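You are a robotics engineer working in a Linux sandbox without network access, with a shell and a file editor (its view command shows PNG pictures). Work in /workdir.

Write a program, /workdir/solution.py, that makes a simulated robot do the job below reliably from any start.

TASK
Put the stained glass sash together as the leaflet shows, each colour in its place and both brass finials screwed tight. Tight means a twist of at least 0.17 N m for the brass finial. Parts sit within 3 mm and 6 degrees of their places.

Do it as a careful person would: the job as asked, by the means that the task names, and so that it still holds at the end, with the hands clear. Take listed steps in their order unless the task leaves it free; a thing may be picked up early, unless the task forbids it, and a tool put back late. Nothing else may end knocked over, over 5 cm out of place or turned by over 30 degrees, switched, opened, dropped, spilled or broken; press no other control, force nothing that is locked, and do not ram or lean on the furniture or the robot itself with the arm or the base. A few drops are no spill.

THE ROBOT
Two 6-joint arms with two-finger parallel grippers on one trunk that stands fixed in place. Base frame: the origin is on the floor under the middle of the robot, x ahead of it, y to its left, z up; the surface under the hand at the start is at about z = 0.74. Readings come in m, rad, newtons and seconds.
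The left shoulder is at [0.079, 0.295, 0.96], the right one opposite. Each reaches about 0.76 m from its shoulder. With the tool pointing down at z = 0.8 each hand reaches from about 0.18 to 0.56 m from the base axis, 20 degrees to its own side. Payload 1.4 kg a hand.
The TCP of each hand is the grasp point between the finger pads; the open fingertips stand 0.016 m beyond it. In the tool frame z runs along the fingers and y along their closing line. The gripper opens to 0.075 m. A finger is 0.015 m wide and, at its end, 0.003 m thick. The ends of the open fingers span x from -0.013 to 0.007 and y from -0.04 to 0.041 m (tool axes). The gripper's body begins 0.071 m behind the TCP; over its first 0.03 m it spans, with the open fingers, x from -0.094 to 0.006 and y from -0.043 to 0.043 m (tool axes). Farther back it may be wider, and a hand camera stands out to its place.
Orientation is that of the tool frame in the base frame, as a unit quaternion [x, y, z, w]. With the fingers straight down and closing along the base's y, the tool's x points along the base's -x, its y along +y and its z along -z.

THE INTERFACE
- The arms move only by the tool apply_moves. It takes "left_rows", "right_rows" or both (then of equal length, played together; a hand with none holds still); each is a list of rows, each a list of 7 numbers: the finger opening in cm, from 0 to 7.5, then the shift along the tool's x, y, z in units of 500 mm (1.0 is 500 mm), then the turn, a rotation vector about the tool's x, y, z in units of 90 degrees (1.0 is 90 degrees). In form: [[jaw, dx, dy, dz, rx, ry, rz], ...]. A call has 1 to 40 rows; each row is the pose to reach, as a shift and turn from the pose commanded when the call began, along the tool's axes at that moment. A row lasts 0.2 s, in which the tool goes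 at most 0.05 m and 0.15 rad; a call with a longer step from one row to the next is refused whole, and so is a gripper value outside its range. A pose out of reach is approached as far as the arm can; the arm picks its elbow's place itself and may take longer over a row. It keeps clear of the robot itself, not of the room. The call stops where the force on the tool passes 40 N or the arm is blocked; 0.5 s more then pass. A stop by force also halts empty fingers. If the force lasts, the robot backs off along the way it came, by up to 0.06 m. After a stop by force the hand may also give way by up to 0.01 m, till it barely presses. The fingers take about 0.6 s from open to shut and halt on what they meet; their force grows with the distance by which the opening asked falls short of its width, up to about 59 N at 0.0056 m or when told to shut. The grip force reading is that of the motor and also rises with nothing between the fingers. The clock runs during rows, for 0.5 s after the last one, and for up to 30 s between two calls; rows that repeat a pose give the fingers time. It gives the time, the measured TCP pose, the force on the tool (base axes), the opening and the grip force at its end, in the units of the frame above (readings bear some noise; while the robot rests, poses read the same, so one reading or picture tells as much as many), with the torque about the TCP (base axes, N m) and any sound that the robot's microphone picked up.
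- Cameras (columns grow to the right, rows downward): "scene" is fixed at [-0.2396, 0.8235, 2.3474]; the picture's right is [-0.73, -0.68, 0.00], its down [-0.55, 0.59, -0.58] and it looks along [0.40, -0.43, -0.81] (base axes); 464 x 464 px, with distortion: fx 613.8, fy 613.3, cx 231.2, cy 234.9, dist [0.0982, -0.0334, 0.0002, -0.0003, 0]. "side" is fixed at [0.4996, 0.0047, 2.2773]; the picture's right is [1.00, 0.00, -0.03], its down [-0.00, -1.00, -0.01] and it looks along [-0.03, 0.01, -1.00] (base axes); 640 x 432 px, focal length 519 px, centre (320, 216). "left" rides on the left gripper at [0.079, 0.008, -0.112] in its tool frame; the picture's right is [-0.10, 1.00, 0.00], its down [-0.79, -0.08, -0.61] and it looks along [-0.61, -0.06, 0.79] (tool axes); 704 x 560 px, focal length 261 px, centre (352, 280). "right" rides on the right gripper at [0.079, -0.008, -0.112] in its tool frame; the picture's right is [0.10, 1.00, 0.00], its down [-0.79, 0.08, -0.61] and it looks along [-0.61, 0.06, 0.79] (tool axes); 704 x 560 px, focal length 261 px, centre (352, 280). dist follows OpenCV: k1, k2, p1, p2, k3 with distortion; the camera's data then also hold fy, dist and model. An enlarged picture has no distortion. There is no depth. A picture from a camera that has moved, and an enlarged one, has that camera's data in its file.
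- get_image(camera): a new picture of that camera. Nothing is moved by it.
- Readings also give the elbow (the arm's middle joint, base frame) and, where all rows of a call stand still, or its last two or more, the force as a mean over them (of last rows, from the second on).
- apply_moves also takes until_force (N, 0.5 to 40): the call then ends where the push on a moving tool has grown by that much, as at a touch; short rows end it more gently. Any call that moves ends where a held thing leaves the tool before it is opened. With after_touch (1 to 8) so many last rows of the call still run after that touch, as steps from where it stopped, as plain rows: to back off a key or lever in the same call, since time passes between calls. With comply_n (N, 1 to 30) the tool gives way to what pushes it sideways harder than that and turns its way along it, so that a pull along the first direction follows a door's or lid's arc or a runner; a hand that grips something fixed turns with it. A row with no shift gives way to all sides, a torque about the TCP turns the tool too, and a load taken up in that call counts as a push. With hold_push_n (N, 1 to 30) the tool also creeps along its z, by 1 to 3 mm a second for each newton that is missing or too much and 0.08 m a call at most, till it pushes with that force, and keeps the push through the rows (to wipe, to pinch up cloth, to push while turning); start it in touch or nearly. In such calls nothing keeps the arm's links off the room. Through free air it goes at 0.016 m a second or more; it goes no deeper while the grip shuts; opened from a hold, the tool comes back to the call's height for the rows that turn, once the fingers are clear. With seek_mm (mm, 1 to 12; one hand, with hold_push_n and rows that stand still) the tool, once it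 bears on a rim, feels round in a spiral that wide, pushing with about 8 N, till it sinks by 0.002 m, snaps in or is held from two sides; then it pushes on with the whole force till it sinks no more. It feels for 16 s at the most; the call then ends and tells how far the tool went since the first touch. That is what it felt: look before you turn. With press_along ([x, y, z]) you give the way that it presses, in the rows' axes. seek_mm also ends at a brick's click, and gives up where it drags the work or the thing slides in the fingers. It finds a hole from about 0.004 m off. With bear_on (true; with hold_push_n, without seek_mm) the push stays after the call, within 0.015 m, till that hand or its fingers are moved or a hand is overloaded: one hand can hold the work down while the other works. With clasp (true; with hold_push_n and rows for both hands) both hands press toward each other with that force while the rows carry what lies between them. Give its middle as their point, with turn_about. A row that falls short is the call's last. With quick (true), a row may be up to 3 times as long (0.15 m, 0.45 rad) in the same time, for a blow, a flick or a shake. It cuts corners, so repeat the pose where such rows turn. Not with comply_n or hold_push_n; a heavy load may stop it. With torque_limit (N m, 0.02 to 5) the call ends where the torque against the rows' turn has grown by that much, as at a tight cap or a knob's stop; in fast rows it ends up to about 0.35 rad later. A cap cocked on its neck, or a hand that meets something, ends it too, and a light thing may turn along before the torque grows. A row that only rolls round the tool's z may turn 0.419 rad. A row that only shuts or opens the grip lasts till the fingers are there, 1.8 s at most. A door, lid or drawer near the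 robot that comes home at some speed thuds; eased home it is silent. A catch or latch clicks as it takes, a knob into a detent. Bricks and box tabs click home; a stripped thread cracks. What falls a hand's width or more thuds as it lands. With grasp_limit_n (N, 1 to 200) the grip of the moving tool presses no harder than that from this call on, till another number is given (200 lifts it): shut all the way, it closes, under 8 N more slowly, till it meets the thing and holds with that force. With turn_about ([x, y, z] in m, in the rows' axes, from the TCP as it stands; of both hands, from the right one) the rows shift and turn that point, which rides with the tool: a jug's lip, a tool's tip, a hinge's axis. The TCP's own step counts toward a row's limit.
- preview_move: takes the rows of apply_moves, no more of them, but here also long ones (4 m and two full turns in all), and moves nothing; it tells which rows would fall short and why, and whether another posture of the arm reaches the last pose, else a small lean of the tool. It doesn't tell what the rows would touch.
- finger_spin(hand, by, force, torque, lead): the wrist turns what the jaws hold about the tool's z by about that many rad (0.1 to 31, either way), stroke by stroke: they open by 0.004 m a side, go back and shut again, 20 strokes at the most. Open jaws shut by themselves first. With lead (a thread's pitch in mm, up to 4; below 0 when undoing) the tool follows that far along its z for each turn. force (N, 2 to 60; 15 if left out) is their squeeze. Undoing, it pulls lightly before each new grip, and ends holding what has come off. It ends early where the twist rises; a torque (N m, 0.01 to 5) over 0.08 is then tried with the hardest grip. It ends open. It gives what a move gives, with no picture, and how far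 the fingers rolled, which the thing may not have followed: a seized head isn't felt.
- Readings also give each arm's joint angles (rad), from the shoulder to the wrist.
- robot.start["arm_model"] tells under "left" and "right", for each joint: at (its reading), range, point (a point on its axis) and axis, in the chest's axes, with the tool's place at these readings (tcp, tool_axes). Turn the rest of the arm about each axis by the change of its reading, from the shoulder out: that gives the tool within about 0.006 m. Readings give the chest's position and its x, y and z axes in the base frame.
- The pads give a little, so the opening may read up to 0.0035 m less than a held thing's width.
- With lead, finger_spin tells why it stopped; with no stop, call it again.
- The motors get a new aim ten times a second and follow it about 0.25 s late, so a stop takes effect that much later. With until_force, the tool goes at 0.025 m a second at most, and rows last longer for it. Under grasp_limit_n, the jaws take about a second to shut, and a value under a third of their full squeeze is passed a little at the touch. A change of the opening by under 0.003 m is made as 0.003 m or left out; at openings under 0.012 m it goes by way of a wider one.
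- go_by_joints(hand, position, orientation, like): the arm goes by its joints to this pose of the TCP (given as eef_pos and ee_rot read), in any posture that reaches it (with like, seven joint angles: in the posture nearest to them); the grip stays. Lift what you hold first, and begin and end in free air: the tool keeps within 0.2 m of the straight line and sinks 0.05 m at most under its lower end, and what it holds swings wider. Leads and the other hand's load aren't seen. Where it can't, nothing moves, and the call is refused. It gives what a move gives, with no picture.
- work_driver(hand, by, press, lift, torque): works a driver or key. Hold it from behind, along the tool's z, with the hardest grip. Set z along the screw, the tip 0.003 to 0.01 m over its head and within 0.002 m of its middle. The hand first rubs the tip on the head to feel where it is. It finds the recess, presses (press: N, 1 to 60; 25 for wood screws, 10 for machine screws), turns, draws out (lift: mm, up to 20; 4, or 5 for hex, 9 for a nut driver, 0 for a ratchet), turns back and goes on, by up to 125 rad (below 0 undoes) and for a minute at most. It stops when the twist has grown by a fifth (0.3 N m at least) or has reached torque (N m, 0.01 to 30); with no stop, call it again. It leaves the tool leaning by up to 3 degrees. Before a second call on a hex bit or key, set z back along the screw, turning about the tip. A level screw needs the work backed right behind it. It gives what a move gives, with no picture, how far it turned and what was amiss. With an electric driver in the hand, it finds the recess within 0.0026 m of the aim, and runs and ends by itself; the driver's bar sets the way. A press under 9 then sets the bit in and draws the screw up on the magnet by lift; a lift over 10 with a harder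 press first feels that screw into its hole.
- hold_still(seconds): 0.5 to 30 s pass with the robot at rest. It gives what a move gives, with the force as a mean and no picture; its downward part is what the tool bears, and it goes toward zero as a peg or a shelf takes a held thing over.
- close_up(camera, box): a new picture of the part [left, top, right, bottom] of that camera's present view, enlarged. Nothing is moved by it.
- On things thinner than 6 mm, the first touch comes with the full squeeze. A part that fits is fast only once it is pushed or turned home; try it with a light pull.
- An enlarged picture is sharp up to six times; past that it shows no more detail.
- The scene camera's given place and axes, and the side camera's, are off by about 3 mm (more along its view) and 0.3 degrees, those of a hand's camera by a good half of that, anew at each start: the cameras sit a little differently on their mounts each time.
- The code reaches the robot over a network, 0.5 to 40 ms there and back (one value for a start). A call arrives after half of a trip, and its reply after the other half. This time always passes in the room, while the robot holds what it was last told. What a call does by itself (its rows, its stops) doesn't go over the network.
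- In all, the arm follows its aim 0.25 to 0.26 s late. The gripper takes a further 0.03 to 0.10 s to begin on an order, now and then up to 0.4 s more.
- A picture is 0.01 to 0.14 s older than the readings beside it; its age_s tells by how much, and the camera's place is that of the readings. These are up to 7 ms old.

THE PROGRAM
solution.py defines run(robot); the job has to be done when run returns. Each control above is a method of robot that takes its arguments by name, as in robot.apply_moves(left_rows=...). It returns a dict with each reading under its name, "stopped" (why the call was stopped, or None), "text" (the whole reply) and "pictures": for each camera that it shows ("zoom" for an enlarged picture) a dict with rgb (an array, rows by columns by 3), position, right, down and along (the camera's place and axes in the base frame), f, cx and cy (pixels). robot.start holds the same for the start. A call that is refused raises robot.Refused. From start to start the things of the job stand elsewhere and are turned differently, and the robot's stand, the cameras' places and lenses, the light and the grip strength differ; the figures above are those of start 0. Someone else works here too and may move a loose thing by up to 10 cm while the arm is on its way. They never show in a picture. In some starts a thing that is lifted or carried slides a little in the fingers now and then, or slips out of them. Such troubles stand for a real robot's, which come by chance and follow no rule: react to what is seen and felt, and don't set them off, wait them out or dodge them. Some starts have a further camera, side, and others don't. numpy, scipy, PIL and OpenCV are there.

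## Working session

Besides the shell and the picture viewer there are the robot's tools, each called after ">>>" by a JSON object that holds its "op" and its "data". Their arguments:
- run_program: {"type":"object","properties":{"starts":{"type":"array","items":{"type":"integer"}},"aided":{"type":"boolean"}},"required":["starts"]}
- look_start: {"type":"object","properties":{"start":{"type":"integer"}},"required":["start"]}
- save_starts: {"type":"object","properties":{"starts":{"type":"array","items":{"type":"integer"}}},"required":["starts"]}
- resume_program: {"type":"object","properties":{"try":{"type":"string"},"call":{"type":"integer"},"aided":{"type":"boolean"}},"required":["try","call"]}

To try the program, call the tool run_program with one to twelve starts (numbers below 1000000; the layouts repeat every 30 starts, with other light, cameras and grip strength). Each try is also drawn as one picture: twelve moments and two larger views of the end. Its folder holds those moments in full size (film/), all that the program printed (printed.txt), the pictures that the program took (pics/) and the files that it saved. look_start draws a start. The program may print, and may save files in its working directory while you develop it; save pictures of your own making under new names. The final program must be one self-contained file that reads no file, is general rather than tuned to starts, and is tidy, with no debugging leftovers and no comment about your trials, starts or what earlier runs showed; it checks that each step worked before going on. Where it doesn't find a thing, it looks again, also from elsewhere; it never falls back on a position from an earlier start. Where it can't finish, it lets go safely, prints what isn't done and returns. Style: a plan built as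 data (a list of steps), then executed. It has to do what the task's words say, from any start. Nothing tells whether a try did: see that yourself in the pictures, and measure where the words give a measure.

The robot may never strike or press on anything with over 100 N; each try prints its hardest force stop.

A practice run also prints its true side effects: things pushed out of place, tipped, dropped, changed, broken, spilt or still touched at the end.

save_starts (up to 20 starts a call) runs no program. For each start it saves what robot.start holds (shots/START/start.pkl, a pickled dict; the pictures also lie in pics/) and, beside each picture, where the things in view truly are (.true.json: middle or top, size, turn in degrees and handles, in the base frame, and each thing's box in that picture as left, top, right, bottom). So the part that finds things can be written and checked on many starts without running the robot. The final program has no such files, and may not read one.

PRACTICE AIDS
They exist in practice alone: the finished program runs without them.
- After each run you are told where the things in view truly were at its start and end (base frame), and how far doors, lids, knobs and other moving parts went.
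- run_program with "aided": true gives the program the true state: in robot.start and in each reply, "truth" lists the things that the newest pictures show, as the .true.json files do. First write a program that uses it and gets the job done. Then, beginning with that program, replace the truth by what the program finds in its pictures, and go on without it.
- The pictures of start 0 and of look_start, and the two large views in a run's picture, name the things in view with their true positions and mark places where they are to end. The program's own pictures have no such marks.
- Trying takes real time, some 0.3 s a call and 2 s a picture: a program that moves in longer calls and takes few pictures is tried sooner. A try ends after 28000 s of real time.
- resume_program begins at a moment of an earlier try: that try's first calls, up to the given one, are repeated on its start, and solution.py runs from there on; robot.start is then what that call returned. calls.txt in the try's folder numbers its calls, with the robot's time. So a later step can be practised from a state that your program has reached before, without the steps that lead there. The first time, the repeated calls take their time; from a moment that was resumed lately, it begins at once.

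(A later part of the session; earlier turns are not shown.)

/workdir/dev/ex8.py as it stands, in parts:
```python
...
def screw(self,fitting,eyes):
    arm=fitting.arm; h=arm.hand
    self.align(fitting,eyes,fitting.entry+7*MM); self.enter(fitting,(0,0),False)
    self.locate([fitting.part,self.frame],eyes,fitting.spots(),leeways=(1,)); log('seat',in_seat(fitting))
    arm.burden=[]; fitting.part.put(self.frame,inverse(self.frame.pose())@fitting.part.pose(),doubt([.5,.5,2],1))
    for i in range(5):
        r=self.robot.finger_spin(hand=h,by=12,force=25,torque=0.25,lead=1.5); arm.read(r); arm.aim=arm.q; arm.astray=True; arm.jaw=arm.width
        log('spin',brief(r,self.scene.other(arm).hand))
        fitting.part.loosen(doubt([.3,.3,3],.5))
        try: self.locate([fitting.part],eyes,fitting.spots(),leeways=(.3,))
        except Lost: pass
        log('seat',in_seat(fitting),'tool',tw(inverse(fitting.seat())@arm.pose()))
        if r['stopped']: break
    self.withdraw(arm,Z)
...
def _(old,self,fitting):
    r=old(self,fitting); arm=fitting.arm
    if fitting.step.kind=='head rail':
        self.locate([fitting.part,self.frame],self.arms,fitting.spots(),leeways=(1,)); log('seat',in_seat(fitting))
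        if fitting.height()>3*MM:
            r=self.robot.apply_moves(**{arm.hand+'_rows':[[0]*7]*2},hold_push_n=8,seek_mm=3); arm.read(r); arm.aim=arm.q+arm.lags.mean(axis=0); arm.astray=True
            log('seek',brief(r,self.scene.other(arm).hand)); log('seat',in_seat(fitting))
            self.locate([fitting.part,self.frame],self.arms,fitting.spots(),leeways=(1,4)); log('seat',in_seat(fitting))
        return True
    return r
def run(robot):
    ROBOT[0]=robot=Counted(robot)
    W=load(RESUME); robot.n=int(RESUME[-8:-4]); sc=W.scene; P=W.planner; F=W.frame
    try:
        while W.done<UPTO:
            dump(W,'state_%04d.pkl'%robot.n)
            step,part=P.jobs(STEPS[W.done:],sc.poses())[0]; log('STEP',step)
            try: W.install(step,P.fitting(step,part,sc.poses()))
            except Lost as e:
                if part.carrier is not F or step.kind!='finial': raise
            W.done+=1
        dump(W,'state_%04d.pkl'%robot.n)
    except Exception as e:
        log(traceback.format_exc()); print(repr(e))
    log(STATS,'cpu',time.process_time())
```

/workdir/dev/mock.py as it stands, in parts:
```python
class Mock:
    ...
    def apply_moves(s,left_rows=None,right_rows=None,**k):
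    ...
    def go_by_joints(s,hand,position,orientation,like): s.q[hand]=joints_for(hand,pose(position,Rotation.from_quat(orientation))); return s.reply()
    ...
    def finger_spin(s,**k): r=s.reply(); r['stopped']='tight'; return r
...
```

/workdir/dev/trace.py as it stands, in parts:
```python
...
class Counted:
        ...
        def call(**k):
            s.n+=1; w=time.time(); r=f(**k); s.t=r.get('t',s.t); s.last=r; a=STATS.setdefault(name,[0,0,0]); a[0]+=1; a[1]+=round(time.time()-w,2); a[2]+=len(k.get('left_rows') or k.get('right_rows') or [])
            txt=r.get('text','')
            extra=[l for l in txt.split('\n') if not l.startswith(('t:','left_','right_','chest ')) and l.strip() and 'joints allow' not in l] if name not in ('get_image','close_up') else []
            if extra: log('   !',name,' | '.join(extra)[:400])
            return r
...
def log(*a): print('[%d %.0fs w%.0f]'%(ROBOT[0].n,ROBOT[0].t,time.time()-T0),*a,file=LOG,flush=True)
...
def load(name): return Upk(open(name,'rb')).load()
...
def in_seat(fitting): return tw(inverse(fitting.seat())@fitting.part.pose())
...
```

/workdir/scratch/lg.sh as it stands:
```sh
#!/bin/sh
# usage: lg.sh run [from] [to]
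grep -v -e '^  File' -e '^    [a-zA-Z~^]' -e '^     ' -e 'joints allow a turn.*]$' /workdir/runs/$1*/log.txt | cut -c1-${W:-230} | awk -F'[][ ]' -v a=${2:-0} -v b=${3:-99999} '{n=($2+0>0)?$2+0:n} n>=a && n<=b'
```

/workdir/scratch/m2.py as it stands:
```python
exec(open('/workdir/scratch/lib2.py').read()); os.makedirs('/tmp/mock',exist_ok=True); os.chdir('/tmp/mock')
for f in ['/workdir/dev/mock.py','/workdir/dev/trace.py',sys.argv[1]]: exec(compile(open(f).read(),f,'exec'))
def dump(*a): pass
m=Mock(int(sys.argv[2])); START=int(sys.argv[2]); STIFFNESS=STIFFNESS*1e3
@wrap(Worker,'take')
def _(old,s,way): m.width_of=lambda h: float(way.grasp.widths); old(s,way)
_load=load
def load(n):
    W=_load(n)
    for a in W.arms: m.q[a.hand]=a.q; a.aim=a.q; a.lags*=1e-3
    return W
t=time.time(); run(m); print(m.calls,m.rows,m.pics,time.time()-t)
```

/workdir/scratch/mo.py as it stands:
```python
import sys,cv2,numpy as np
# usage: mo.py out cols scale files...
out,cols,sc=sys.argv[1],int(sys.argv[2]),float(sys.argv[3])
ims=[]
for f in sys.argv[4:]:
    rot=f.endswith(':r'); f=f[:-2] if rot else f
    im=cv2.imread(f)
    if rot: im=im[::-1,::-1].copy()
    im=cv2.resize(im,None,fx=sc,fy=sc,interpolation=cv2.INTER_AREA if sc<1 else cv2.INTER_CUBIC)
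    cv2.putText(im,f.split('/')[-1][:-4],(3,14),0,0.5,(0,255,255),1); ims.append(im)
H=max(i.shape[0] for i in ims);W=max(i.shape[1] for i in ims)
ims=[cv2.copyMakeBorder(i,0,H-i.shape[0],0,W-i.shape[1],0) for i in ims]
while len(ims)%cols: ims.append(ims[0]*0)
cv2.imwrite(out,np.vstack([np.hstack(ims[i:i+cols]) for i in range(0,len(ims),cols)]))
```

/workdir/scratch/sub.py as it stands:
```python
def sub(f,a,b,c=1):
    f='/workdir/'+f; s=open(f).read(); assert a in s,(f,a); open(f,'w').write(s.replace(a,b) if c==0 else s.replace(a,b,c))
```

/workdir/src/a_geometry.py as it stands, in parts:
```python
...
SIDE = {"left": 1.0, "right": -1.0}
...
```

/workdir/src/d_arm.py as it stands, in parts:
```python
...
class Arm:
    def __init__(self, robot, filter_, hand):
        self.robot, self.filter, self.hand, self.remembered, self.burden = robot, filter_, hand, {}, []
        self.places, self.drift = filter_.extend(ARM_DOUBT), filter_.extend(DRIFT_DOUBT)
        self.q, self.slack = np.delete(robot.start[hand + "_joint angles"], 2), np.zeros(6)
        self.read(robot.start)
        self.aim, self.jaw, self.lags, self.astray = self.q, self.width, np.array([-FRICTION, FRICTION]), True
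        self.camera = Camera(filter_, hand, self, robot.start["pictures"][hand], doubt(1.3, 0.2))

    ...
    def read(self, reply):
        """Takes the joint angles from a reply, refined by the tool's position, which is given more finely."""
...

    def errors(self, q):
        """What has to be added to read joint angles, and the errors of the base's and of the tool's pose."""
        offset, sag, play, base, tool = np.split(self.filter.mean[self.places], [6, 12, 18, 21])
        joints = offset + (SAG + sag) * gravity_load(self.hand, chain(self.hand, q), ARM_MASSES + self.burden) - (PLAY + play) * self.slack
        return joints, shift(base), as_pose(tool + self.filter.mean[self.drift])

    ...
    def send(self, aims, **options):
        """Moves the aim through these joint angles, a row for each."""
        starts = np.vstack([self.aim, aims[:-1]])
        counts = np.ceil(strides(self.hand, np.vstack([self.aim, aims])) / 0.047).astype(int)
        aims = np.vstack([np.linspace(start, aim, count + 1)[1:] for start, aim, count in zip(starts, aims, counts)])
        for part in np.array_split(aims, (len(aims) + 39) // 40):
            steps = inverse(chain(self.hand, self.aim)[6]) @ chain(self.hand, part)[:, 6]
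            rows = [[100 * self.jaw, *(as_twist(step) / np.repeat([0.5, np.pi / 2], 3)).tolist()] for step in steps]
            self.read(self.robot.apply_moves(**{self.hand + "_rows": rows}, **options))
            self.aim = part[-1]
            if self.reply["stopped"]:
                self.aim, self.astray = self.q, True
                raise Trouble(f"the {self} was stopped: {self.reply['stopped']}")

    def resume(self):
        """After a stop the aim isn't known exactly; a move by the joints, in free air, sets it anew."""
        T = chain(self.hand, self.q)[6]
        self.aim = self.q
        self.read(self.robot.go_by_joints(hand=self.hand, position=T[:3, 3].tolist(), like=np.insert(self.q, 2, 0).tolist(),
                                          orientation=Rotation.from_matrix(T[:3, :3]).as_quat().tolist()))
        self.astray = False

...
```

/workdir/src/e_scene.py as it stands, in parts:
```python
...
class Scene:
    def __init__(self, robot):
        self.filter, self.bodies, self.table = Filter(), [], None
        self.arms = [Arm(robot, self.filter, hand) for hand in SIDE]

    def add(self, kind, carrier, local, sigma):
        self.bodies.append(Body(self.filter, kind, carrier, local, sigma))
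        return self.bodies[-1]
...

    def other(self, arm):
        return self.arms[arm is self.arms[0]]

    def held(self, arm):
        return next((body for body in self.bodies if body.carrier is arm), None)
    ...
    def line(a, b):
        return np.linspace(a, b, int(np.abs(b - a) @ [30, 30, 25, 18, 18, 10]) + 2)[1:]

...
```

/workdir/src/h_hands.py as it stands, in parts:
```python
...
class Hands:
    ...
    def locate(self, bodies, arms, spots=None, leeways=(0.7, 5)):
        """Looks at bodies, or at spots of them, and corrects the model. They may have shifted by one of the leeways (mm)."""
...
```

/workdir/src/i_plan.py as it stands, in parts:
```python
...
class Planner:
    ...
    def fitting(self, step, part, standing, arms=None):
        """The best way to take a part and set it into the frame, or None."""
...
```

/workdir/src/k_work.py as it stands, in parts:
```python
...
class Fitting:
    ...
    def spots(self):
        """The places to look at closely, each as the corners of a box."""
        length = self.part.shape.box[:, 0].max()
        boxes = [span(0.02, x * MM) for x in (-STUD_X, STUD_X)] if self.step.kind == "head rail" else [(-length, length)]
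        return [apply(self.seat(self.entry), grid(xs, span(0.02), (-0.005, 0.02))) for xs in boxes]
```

```bash
cd /workdir && cat > /tmp/e.py <<'EOF'
exec(open('/workdir/scratch/sub.py').read())
f='src/d_arm.py'
sub(f,'''    def __init__(self, robot, filter_, hand):
        self.robot, self.filter, self.hand, self.remembered, self.burden = robot, filter_, hand, {}, []
''','''    def __init__(self, robot, filter_, hand):
        self.robot, self.filter, self.hand, self.other, self.remembered, self.burden = robot, filter_, hand, None, {}, []
''')
sub(f,'''    def errors(self, q):''','''    def call(self, control, **arguments):
        """Calls a control of the robot and reads both arms, as the idle one creeps, too."""
        reply = getattr(self.robot, control)(**arguments)
        self.read(reply)
        self.other.read(reply)
        return reply

    def errors(self, q):''')
sub(f,'''self.read(self.robot.apply_moves(**{self.hand + "_rows": rows}, **options))''','''self.call("apply_moves", **{self.hand + "_rows": rows}, **options)''')
sub(f,'''        self.read(self.robot.go_by_joints(hand=self.hand, position=T[:3, 3].tolist(), like=np.insert(self.q, 2, 0).tolist(),
                                          orientation=Rotation.from_matrix(T[:3, :3]).as_quat().tolist()))''','''        self.call("go_by_joints", hand=self.hand, position=T[:3, 3].tolist(), like=np.insert(self.q, 2, 0).tolist(),
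                  orientation=Rotation.from_matrix(T[:3, :3]).as_quat().tolist())''')
f='src/e_scene.py'
sub(f,'''for hand in SIDE]

''','''for hand in SIDE]
        self.arms[0].other, self.arms[1].other = self.arms[::-1]

''')
sub(f,'''    def other(self, arm):
        return self.arms[arm is self.arms[0]]

''','')
sub(f,'scene.other(arm)','arm.other',0)
sub('src/h_hands.py','self.scene.other(arm)','arm.other',0)
sub('src/k_work.py','self.scene.other(arm)','arm.other',0)
f='dev/ex8.py'
sub(f,'self.scene.other(arm)','arm.other',0)
sub(f,"F=W.frame\n","F=W.frame; sc.arms[0].other,sc.arms[1].other=sc.arms[::-1]\n")
sub(f,"r=self.robot.finger_spin(hand=h,by=12,force=25,torque=0.25,lead=1.5); arm.read(r)","r=arm.call('finger_spin',hand=h,by=12,force=25,torque=0.25,lead=1.5)")
sub(f,"r=self.robot.apply_moves(**{arm.hand+'_rows':[[0]*7]*2},hold_push_n=8,seek_mm=3); arm.read(r)","r=arm.call('apply_moves',**{arm.hand+'_rows':[[0]*7]*2},hold_push_n=8,seek_mm=3)")
sub(f,"self.locate([fitting.part,self.frame],self.arms,fitting.spots(),leeways=(1,)); log('seat',in_seat(fitting))\n        if","self.locate([fitting.part,self.frame],self.arms,fitting.spots(),leeways=(1,4)); log('seat',in_seat(fitting))\n        if")
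EOF
python /tmp/e.py; grep -n "other(" src/*.py; dev/build.sh dev/trace.py dev/ex8.py && OMP_NUM_THREADS=1 python scratch/m2.py /workdir/dev/ex8.py 7 2>&1 | tail -2 | cut -c1-200
```

```text
[268 0s w7] {'apply_moves': [48, 0.0, 353], 'close_up': [31, 0.0, 0], 'get_image': [3, 0.0, 0], 'finger_spin': [2, 0.0, 0], 'go_by_joints': [1, 0.0, 0]} cpu 7.400647588
85 353 34 6.635019779205322
```

>>> {"op": "resume_program", "data": {"try": "016_start7", "call": 183}}

```text
start 7: the program ran to its end; ended at 483 s after 93 calls; force stops 0; side effects: or nut is still touched; picture: runs/018_start7/film.png
truly, at the start (base frame, m): sash frame middle [0.476, 0.027, 0.837], turned -87.0 degrees; upright bar middle [0.454, 0.458, 0.828], turned -88.0 degrees; upright bar middle [0.524, 0.46, 0.828], turned -88.0 degrees; blue pane middle [0.407, 0.268, 0.778], turned -85.0 degrees; red pane middle [0.512, -0.219, 0.778], turned -73.0 degrees; blue pane middle [0.398, -0.255, 0.778], turned -73.0 degrees; yellow pane middle [0.455, -0.237, 0.778], turned -73.0 degrees; green pane middle [0.527, 0.278, 0.778], turned -85.0 degrees; yellow pane middle [0.467, 0.273, 0.778], turned -85.0 degrees; cross bar middle [0.658, 0.094, 0.747], turned -159.0 degrees; cross bar middle [0.382, 0.156, 0.747], turned -63.0 degrees; cross bar middle [0.564, 0.142, 0.747], turned -88.0 degrees; head rail middle [0.277, -0.164, 0.75], turned 101.0 degrees; brass finial middle [0.297, 0.482, 0.752], turned 168.0 degrees; brass finial middle [0.362, 0.012, 0.752], turned -32.0 degrees; mullion block middle [0.489, 0.459, 0.751], turned -88.0 degrees
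truly, at the end (base frame, m): sash frame middle [0.391, 0.013, 0.837], turned -92.0 degrees; upright bar middle [0.393, 0.056, 0.831], turned 88.0 degrees; upright bar middle [0.389, -0.03, 0.831], turned 88.0 degrees; blue pane middle [0.395, 0.1, 0.798], turned -92.0 degrees; red pane middle [0.512, -0.219, 0.778], turned -73.0 degrees; blue pane middle [0.398, -0.255, 0.778], turned -73.0 degrees; yellow pane middle [0.455, -0.237, 0.778], turned -73.0 degrees; green pane middle [0.527, 0.278, 0.778], turned -85.0 degrees; yellow pane middle [0.467, 0.273, 0.778], turned -85.0 degrees; cross bar middle [0.361, 0.42, 0.747], turned -87.0 degrees; cross bar middle [0.445, 0.164, 0.747], turned -85.0 degrees; cross bar middle [0.564, 0.142, 0.747], turned -88.0 degrees; head rail middle [0.391, 0.013, 0.913], turned 88.0 degrees; brass finial middle [0.294, 0.128, 0.975], turned 109.0 degrees; brass finial middle [0.386, -0.123, 0.945], turned 88.0 degrees; pane rack middle [0.467, 0.273, 0.75], turned -85.0 degrees
Lost("the frame isn't where it was")
```

```bash
cd /workdir; W=420 scratch/lg.sh 018 197
```

```text
[199 350s w34]   look lr head rail 0.45/0.46 d[-1.   0.   1.   0.1  0.2 -0. ]; frame 0.53/0.53 d[-1.1  0.  -0.  -0.   0.   0. ]
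[202 356s w40]   settle 3 [ -0.48   1.99 -15.5 ] -> [ 0.44 -0.1   1.51] [-0.36  0.01  0.13]
[206 356s w44]   look lr head rail 0.52 d[ 0.3 -0.  -0.2 -0.2  0.1 -0. ]; frame 0.44 d[ 0.  -0.3  0.   0.   0.  -0.1]
[210 360s w48]   settle 4 [ 1.04 -0.38 -1.46] -> [-0.82  1.19 -3.5 ] [ 0.44  0.33 -0.06]
[215 365s w54]   enter True (-1.3 -0.3 34.6) (1.5 1.0 34.3) (1.0 0.7 36.3) (-1.4 -0.4 38.5) (-0.2 -0.1 35.7) (0.3 -0.6 32.3) (1.3 0.7 27.3) (0.7 1.0 24.7) (0.4 1.3 21.4) [ 0.2 -0.   0. ]
[216 367s w57]   lower True G(-0.0 0.2 -0.5) [ 0.2 -0.   0. ]
[220 367s w61]   look lr head rail 0.56/0.57 d[ 0.  -0.   0.2 -0.   0.   0. ]; frame 0.41/0.41 d[-0.  -0.2  0.  -0.  -0.   0. ]
[220 367s w62] seat [-0.45  0.31  0.05 -0.09  0.04 -0.2 ]
[225 372s w70]   look lr head rail 0.64 d[-0.5  0.2 -0.   0.1  0.  -0.1]
[225 372s w71] STEP Step(kind='finial', x=-136, z=183, entry=12, fall=0)
[225 372s w71] take finial right hand grasp [  1.   0.  20.   0. 180.   0.]  at [ 42.7 -48.2  75.6]
[228 383s w79]   look r finial 0.28/0.29 d[-0.3 -0.5  0.   0.   0.   0.1]
[230 385s w81]   look r finial 0.35/0.34 d[-0.3  0.  -0.   0.  -0.   0.1]
[231 386s w81]   settle 0 [0.79 0.46 0.15] -> [0.79 0.46 0.15] [-0.   -0.08  0.08]
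[232 387s w82]   width 23.5 force 60
[237 400s w102]   look rl finial 0.45/0.49 d[-1.7 -0.   3.2 -0.5 -0.1  0. ]; frame 0.66/0.66 d[-0.3  0.1 -0.   0.  -0.   0. ]
[241 408s w113]   settle 4 [ -3.14   2.5  -19.54] -> [-0.99 -0.79  0.13] [-0.1   0.17  0.54]
[243 408s w115]   look rl finial 0.34 d[-0.5 -0.1  1.1 -0.2 -0.7 -0.1]; frame 0.61 d[ 0.2  0.3 -0.   0.  -0.  -0. ]
[247 412s w122]   settle 4 [-2.01  0.13 -1.54] -> [-0.76  0.4  -0.35] [ 0.02  0.32 -0.07]
[249 412s w124]   look rl finial 0.33 d[-0.1 -0.   0.3 -0.1 -0.1 -0. ]; frame 0.62 d[-0.  -0.2  0.  -0.  -0.  -0.1]
[253 416s w131]   settle 4 [-0.62  0.39 -4.43] -> [-0.5   0.51 -3.35] [0.02 0.43 0.13]
[255 417s w134]   enter False (-0.4 -0.6 19.0) (-0.5 -0.6 18.7) (-0.7 -0.5 18.5) (-0.6 -0.3 18.3) (-0.6 -0.5 18.4) (-0.6 -0.6 18.2) [-0.5  0.2 -0.1]
[257 417s w136]   look rl finial 0.34 d[-0.1 -0.   0.2  0.  -0.2 -0. ]; frame 0.62 d[-0.3  0.1 -0.   0.  -0.   0. ]
[257 417s w136] seat [-0.71 -0.54 19.36 -0.5   0.02 -0.17]
[258 454s w183]    ! finger_spin fingers rolled: 3.194 | strokes: 5 | stopped: the arm has no room for the strokes
[258 454s w183] spin {'stopped': 'the arm has no room for the strokes', 't': 453.6, 'right_eef_pos': [0.3888, -0.1321, 0.939], 'right_ee_rot': [0.739, 0.673, -0.008, -0.025], 'right_wrist_force': [4.2, 1.2, 1.2], 'right_wrist_torque': [-0.08, 0.02, 0.3], 'right_grip_width': 0.0357, 'right_gripper_force': 22.9, 'fingers rolled': 3.194, 'strokes': 5}
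[260 454s w185]   look rl finial 0.24 d[  0.5  -0.3 -10.8  -1.    0.2  -0. ]
[260 454s w185] seat [-0.22 -0.93  8.6  -1.48  0.18 -0.17] tool [  -3.5    -0.73   14.   -172.32   35.09    1.96]
[261 457s w189] STEP Step(kind='finial', x=136, z=183, entry=12, fall=0)
[261 457s w189] take finial left hand grasp [   0.    1.   20. -127.  127.    0.]  at [32.3 54.1 75.6]
[263 465s w198]   look l finial 0.19/0.19 d[-0.7 -0.1  0.  -0.  -0.  -0.1]
[265 466s w200]   look l finial 0.28/0.27 d[-0.3  0.2 -0.   0.  -0.   0.1]
[270 471s w204]   settle 4 [-0.26 -1.94 -0.54] -> [-0.41 -1.2  -0.43] [-0.17 -0.11  0.11]
[271 472s w205]   width 24.0 force 60
[276 483s w223]   LOST lr finial 0.33/0.33 d[0. 0. 0. 0. 0. 0.]; frame 0.01/0.01 d[0. 0. 0. 0. 0. 0.]
[276 483s w224] Traceback (most recent call last):
<run_path>.Lost: the frame isn't where it was

[276 483s w224] {'apply_moves': [62, 128.17999999999998, 344], 'close_up': [28, 21.979999999999997, 0], 'get_image': [2, 1.45, 0], 'finger_spin': [1, 46.78, 0]} cpu 26.488801373
```

```bash
cd /workdir && python scratch/mo.py /tmp/a.png 2 0.9 runs/018_start7/o0257_*.jpg runs/018_start7/o0260_*.jpg; grep -A12 -i "spin" runs/018_start7/calls.txt | head -5; ls runs/018_start7/film
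```

```text
258 453.6 s finger_spin
259 453.6 s close_up
260 453.6 s close_up
261 456.7 s apply_moves
262 464.6 s apply_moves
00_320s.png
01_338s.png
02_338s.png
03_356s.png
04_378s.png
05_378s.png
06_400s.png
07_400s.png
08_454s.png
09_483s.png
10_483s.png
11_483s.png
```

View /tmp/a.png

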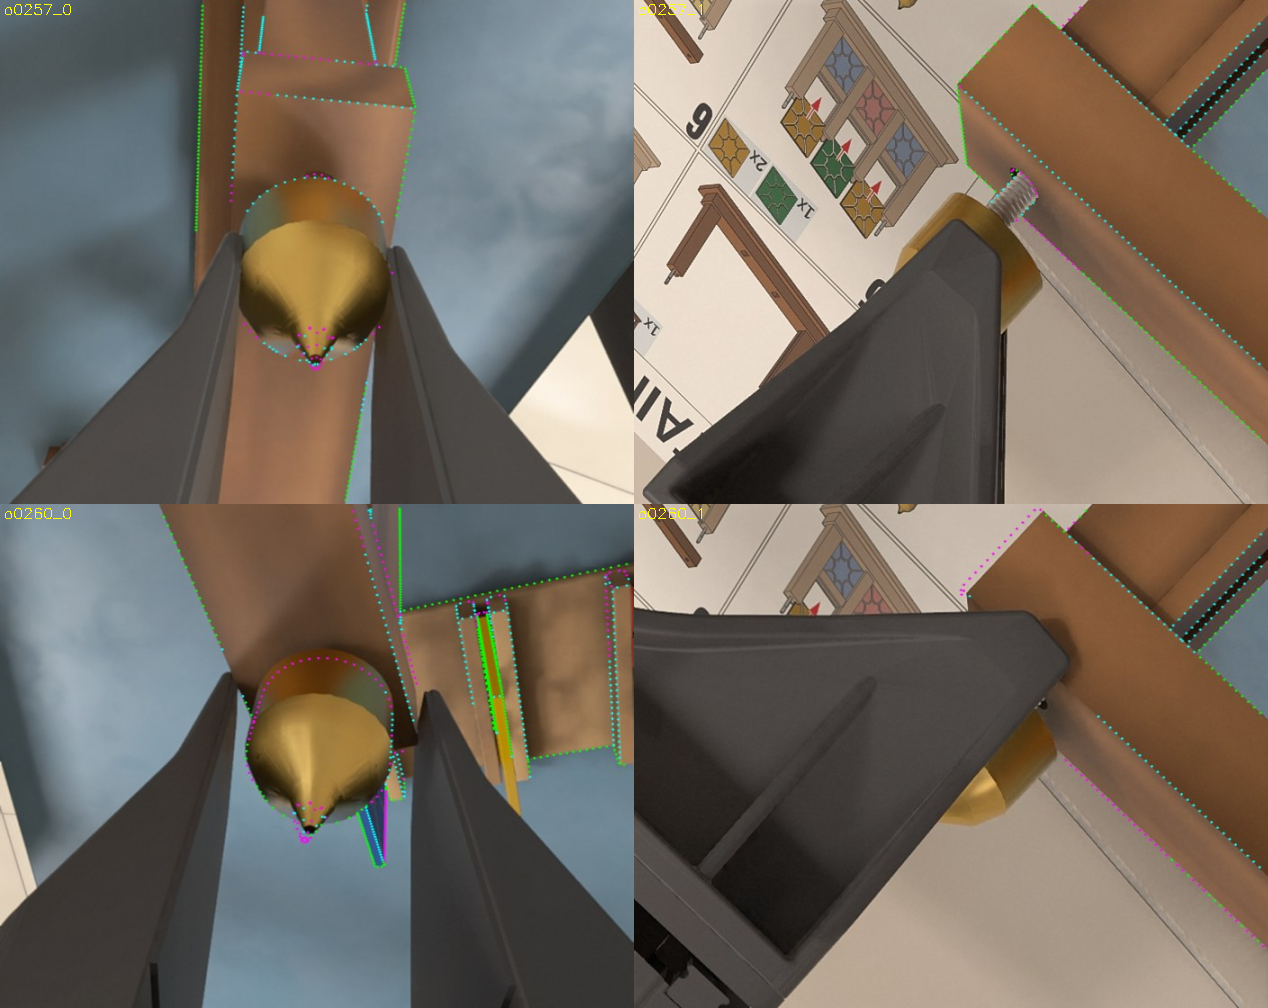

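```bash
cd /workdir && python - <<'EOF'
import json,glob
d=json.load(open(glob.glob('/workdir/shots/7/pics/*scene*.true.json')[0]))
print([t for t in d['things'] if 'finial' in t['name']])
EOF
ls runs/018_start7/pics | grep png | tr '\n' ' '; python scratch/mo.py /tmp/a.png 3 0.65 runs/018_start7/o0228_0.jpg runs/018_start7/o0230_0.jpg runs/018_start7/o0243_1.jpg runs/018_start7/o0265_0.jpg runs/018_start7/film/08*.png runs/018_start7/film/09*.png
```

```text
[{'name': 'brass finial', 'centre': [0.297, 0.482, 0.752], 'size': [0.025, 0.025, 0.032], 'yaw': 168.0, 'tilt': 90, 'foot_top_z': [0.74, 0.765], 'box': [137, 140, 148, 148]}, {'name': 'brass finial', 'centre': [0.362, 0.012, 0.752], 'size': [0.025, 0.025, 0.032], 'yaw': -32.0, 'tilt': 90, 'foot_top_z': [0.74, 0.765], 'box': [155, 227, 170, 239]}]
220_zoom.png 223_zoom.png 225_zoom.png 236_left.png 237_right.png 242_zoom.png 243_zoom.png 244_zoom.png 245_zoom.png 256_zoom.png 257_zoom.png 258_zoom.png 259_zoom.png 263_zoom.png 264_zoom.png 268_zoom.png 270_zoom.png 277_zoom.png 278_zoom.png 283_zoom.png 284_zoom.png 289_zoom.png 290_zoom.png 297_zoom.png 298_zoom.png 301_zoom.png 302_zoom.png 305_zoom.png 307_zoom.png 318_zoom.png 319_zoom.png 
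```

View /tmp/a.png

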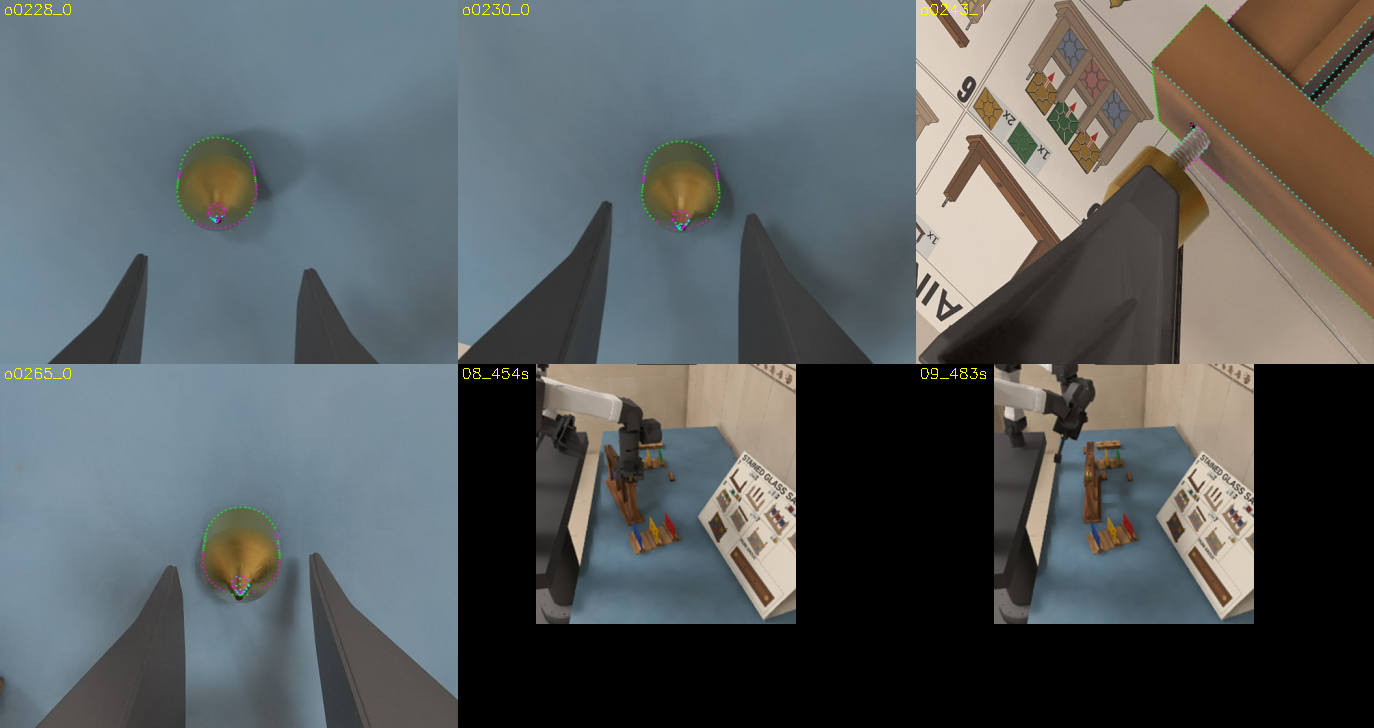

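```bash
cd /workdir && grep -n "finial" runs/011_start7/log.txt | cut -c1-150 | head -14; ls runs/011_start7 | grep -v state | tr '\n' ' '
```

```text
8:[31 64s w75] take finial right hand grasp [-10.   0.  11.   0. 110.   0.]  at [36.2  1.2 75.2]
9:[34 71s w81]   look r finial 0.30/0.34 d[-0.  -0.3  2.2 -0.3 -0.  -0. ]
10:[36 73s w83]   look r finial 0.34/0.35 d[ 0.   0.5 -1.5 -0.2 -0.   0. ]
13:[43 94s w119]   look r finial 0.36/0.43 d[-4.9 -0.  -1.5 -0.7  2.2  0. ]
14:[49 102s w131]   look r finial 0.35/0.35 d[ 1.  -0.   0.  -0.   0.  -0.9]
15:[49 102s w131] take finial left hand grasp [ -10.   -0.   11. -160.    0.  -83.]  at [29.7 48.2 75.2]
16:[53 112s w141]   look l finial 0.35/0.38 d[-0.1 -0.9 -1.9 -3.5 -0.  -0. ]
17:[55 115s w146]   look l finial 0.32/0.33 d[-0.1  0.2  0.3 -0.4  0.   0. ]
20:[62 132s w171]   look l finial 0.28/0.39 d[-2.8 -0.2  6.7  0.1  0.3 -0. ]
21:[68 139s w182]   look l finial 0.30/0.26 d[-0.4  0.5  0.   0.  -0.  -1. ]
calls.txt film film.png log.txt o0015_0.jpg o0017_0.jpg o0025_0.jpg o0031_0.jpg o0034_0.jpg o0036_0.jpg o0043_0.jpg o0049_0.jpg o0053_0.jpg o0055_0.jpg o0062_0.jpg o0068_0.jpg pics printed.txt solution.py 
```

```bash
cd /workdir && cat > scratch/crops.py <<'EOF'
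import sys,cv2,numpy as np,glob
# crop round brass blobs in given pictures
out=[]
for f in sys.argv[2:]:
    im=cv2.imread(f); b,g,r=[im[...,i].astype(float)+1 for i in range(3)]
    m=((r/b>1.9)&(r/g<1.45)&(r/g>1.05)&(r>70)).astype(np.uint8); m=cv2.morphologyEx(m,cv2.MORPH_CLOSE,np.ones((9,9)))
    n,l,st,c=cv2.connectedComponentsWithStats(m)
    if n<2: continue
    k=1+st[1:,4].argmax(); x,y=c[k].astype(int); s=int(max(st[k,2:4])*.9)+10
    if s<50 or s>250: continue
    cr=cv2.getRectSubPix(im,(2*s,2*s),(float(x),float(y))); cr=cv2.resize(cr,(330,330),interpolation=cv2.INTER_CUBIC); cv2.putText(cr,f[5:8]+' '+f.split('/')[-1][:-4],(3,14),0,.5,(0,255,255),1); out.append(cr)
out=out[:12]
while len(out)%4: out.append(out[0]*0)
cv2.imwrite(sys.argv[1],np.vstack([np.hstack(out[i:i+4]) for i in range(0,len(out),4)]))
EOF
python scratch/crops.py /tmp/a.png $(ls runs/011_start7/pics/*zoom.png | tail -9) runs/018_start7/pics/{270,301,302,307}_zoom.png
```

```text
(no output)
```

View /tmp/a.png

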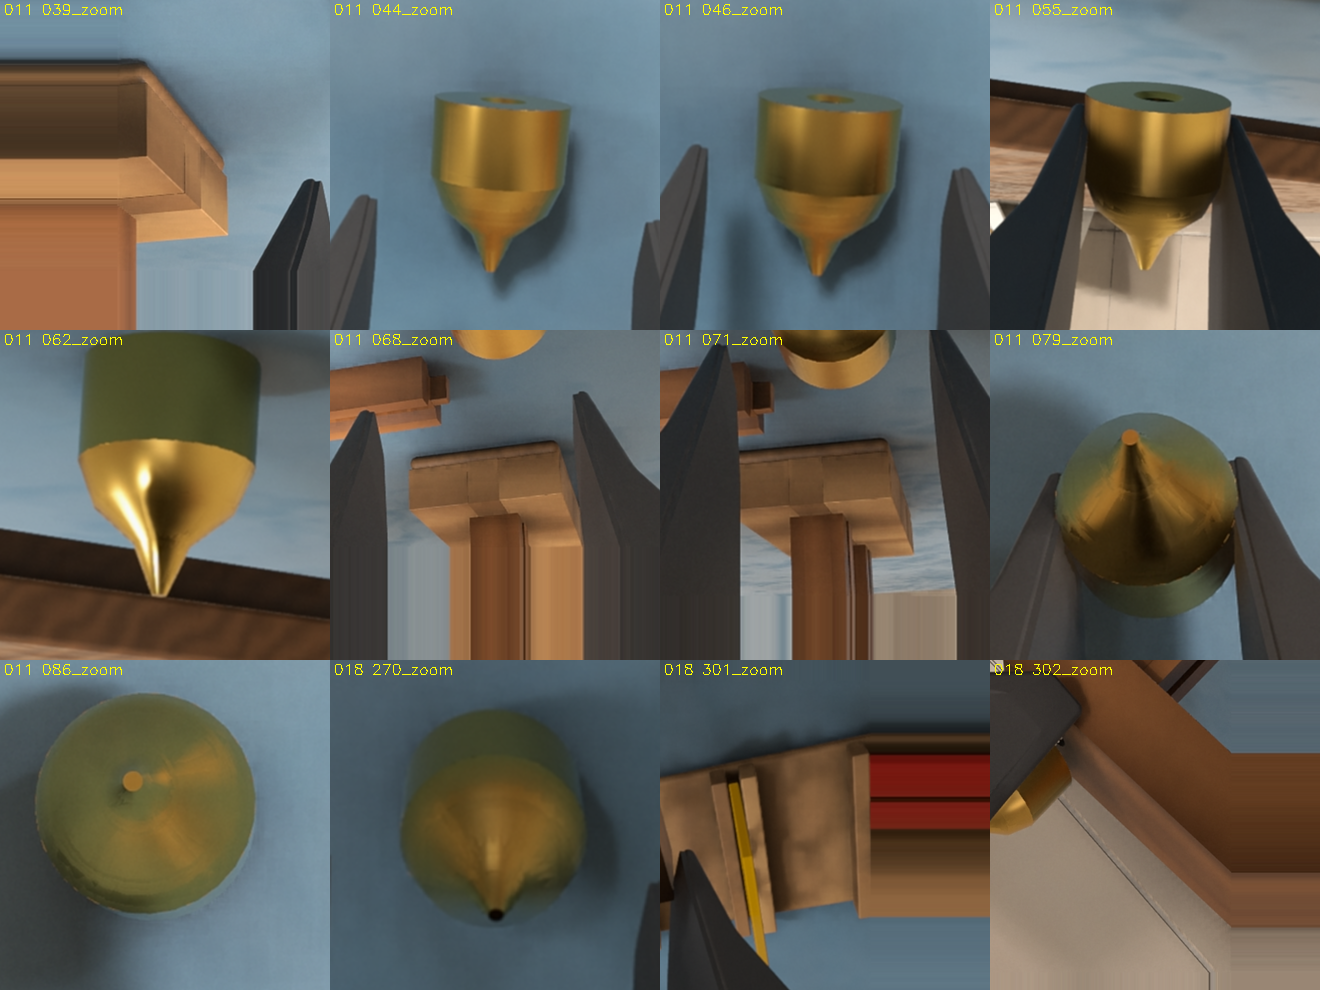

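```bash
cd /workdir && cat > scratch/fin.py <<'EOF'
import cv2,json,numpy as np
from scipy.optimize import least_squares
from scipy.spatial.transform import Rotation as R
np.set_printoptions(precision=2,suppress=True,linewidth=200)
D=[]
for n in ('044','046','062'):
    im=cv2.imread(f'runs/011_start7/pics/{n}_zoom.png'); j=json.load(open(f'runs/011_start7/pics/{n}_zoom.json'))
    f=cv2.GaussianBlur(im.astype(np.float32),(0,0),.8); s=np.log(f[...,1]+5)-np.log(f[...,0]+5)
    s4=cv2.resize(s,None,fx=4,fy=4,interpolation=cv2.INTER_CUBIC)
    m=(s4>0.0).astype(np.uint8); cs,_=cv2.findContours(m,cv2.RETR_EXTERNAL,cv2.CHAIN_APPROX_NONE)
    c=min([c for c in cs if cv2.contourArea(c)>16*1500],key=lambda c:np.linalg.norm(c[:,0].mean(0)/4-[352,260]))[:,0]/4+.125
    if len(c)>3000: continue
    c=c[::6]; rays=np.column_stack([(c-[j['cx'],j['cy']])/j['f'],np.ones(len(c))]); rays/=np.linalg.norm(rays,axis=1,keepdims=True)
    d=24.3*j['f']/np.ptp(c[:,0]); top=rays[c[:,1].argmin()]; mid=rays.mean(0)
    D.append((rays,np.r_[mid[0]*d,top[1]*d+2,mid[2]*d,-np.pi/2+.1,0]));print(n,len(c),d)
def res(p):
    Rr,h1,r2,z2,r3,z3,r4=p[:7]; out=[]
    for k,(rays,_) in enumerate(D):
        t=p[7+5*k:12+5*k]; Q=R.from_euler('xz',t[3:5]).as_matrix(); d0=np.linalg.norm(t[:3])
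        P=(rays[:,None]*(d0+np.arange(-25,25,.1))[None,:,None]-t[:3])@Q; r=np.hypot(P[...,0],P[...,1]); z=P[...,2]
        out.append(np.maximum.reduce([r-np.interp(z,[0,h1,z2,z3,32],[Rr,Rr,r2,r3,r4]),-z,z-32]).min(1))
    return np.concatenate(out)
p=np.r_[12.2,15.5,9,21,3.9,25,.9,np.concatenate([d[1] for d in D])]
o=least_squares(res,p,loss='soft_l1',f_scale=.2,diff_step=1e-3,x_scale=np.r_[np.ones(7),np.tile([1,1,3,.03,.03],len(D))]); print(o.x,np.std(o.fun))
EOF
OMP_NUM_THREADS=1 python scratch/fin.py
```

```text
044 329 174.1258208955224
046 312 150.79992322456812
[ 11.62  12.     8.41  18.53   3.53  22.33  -1.    -0.62 -38.41 172.24  -1.49   0.08   0.72 -26.79 149.35  -1.59   0.07] 0.20256555433466428
```

```bash
cd /workdir && cat > scratch/fin.py <<'EOF'
import cv2,json,numpy as np
from scipy.optimize import least_squares
from scipy.spatial.transform import Rotation as R
np.set_printoptions(precision=2,suppress=True,linewidth=200)
ims=[]
for n in ('046','062'):
    im=cv2.imread(f'runs/011_start7/pics/{n}_zoom.png'); j=json.load(open(f'runs/011_start7/pics/{n}_zoom.json'))
    f=cv2.GaussianBlur(im.astype(np.float32),(0,0),.8); s=np.log(f[...,1]+5)-np.log(f[...,0]+5)
    m=(s>0.1).astype(np.uint8); m=cv2.morphologyEx(m,cv2.MORPH_OPEN,np.ones((15,15))); k,l,st,c=cv2.connectedComponentsWithStats(m)
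    i=min(range(1,k),key=lambda i:np.linalg.norm(c[i]-[352,260])); x,y=c[i].astype(int); w=int(st[i,2]*.95); y+=w//8
    cr=cv2.resize(im[y-w:y+w,x-int(.7*w):x+int(.7*w)],(700,1000),interpolation=cv2.INTER_CUBIC)
    for t in range(0,1000,50): cv2.line(cr,(0,t),(699,t),(255,255,255) if t%100 else (0,255,255),1); cv2.line(cr,(t,0),(t,999),(255,255,255) if t%100 else (0,255,255),1)
    ims.append(cr); print(n,j['f'],j['cx'],j['cy'],x,y,w)
cv2.imwrite('/tmp/a.png',np.hstack(ims))
EOF
OMP_NUM_THREADS=1 python scratch/fin.py
```

```text
046 808.3 347.3 366.8 346 293 119
062 1020.7 334.4 610.9 331 507 668
```

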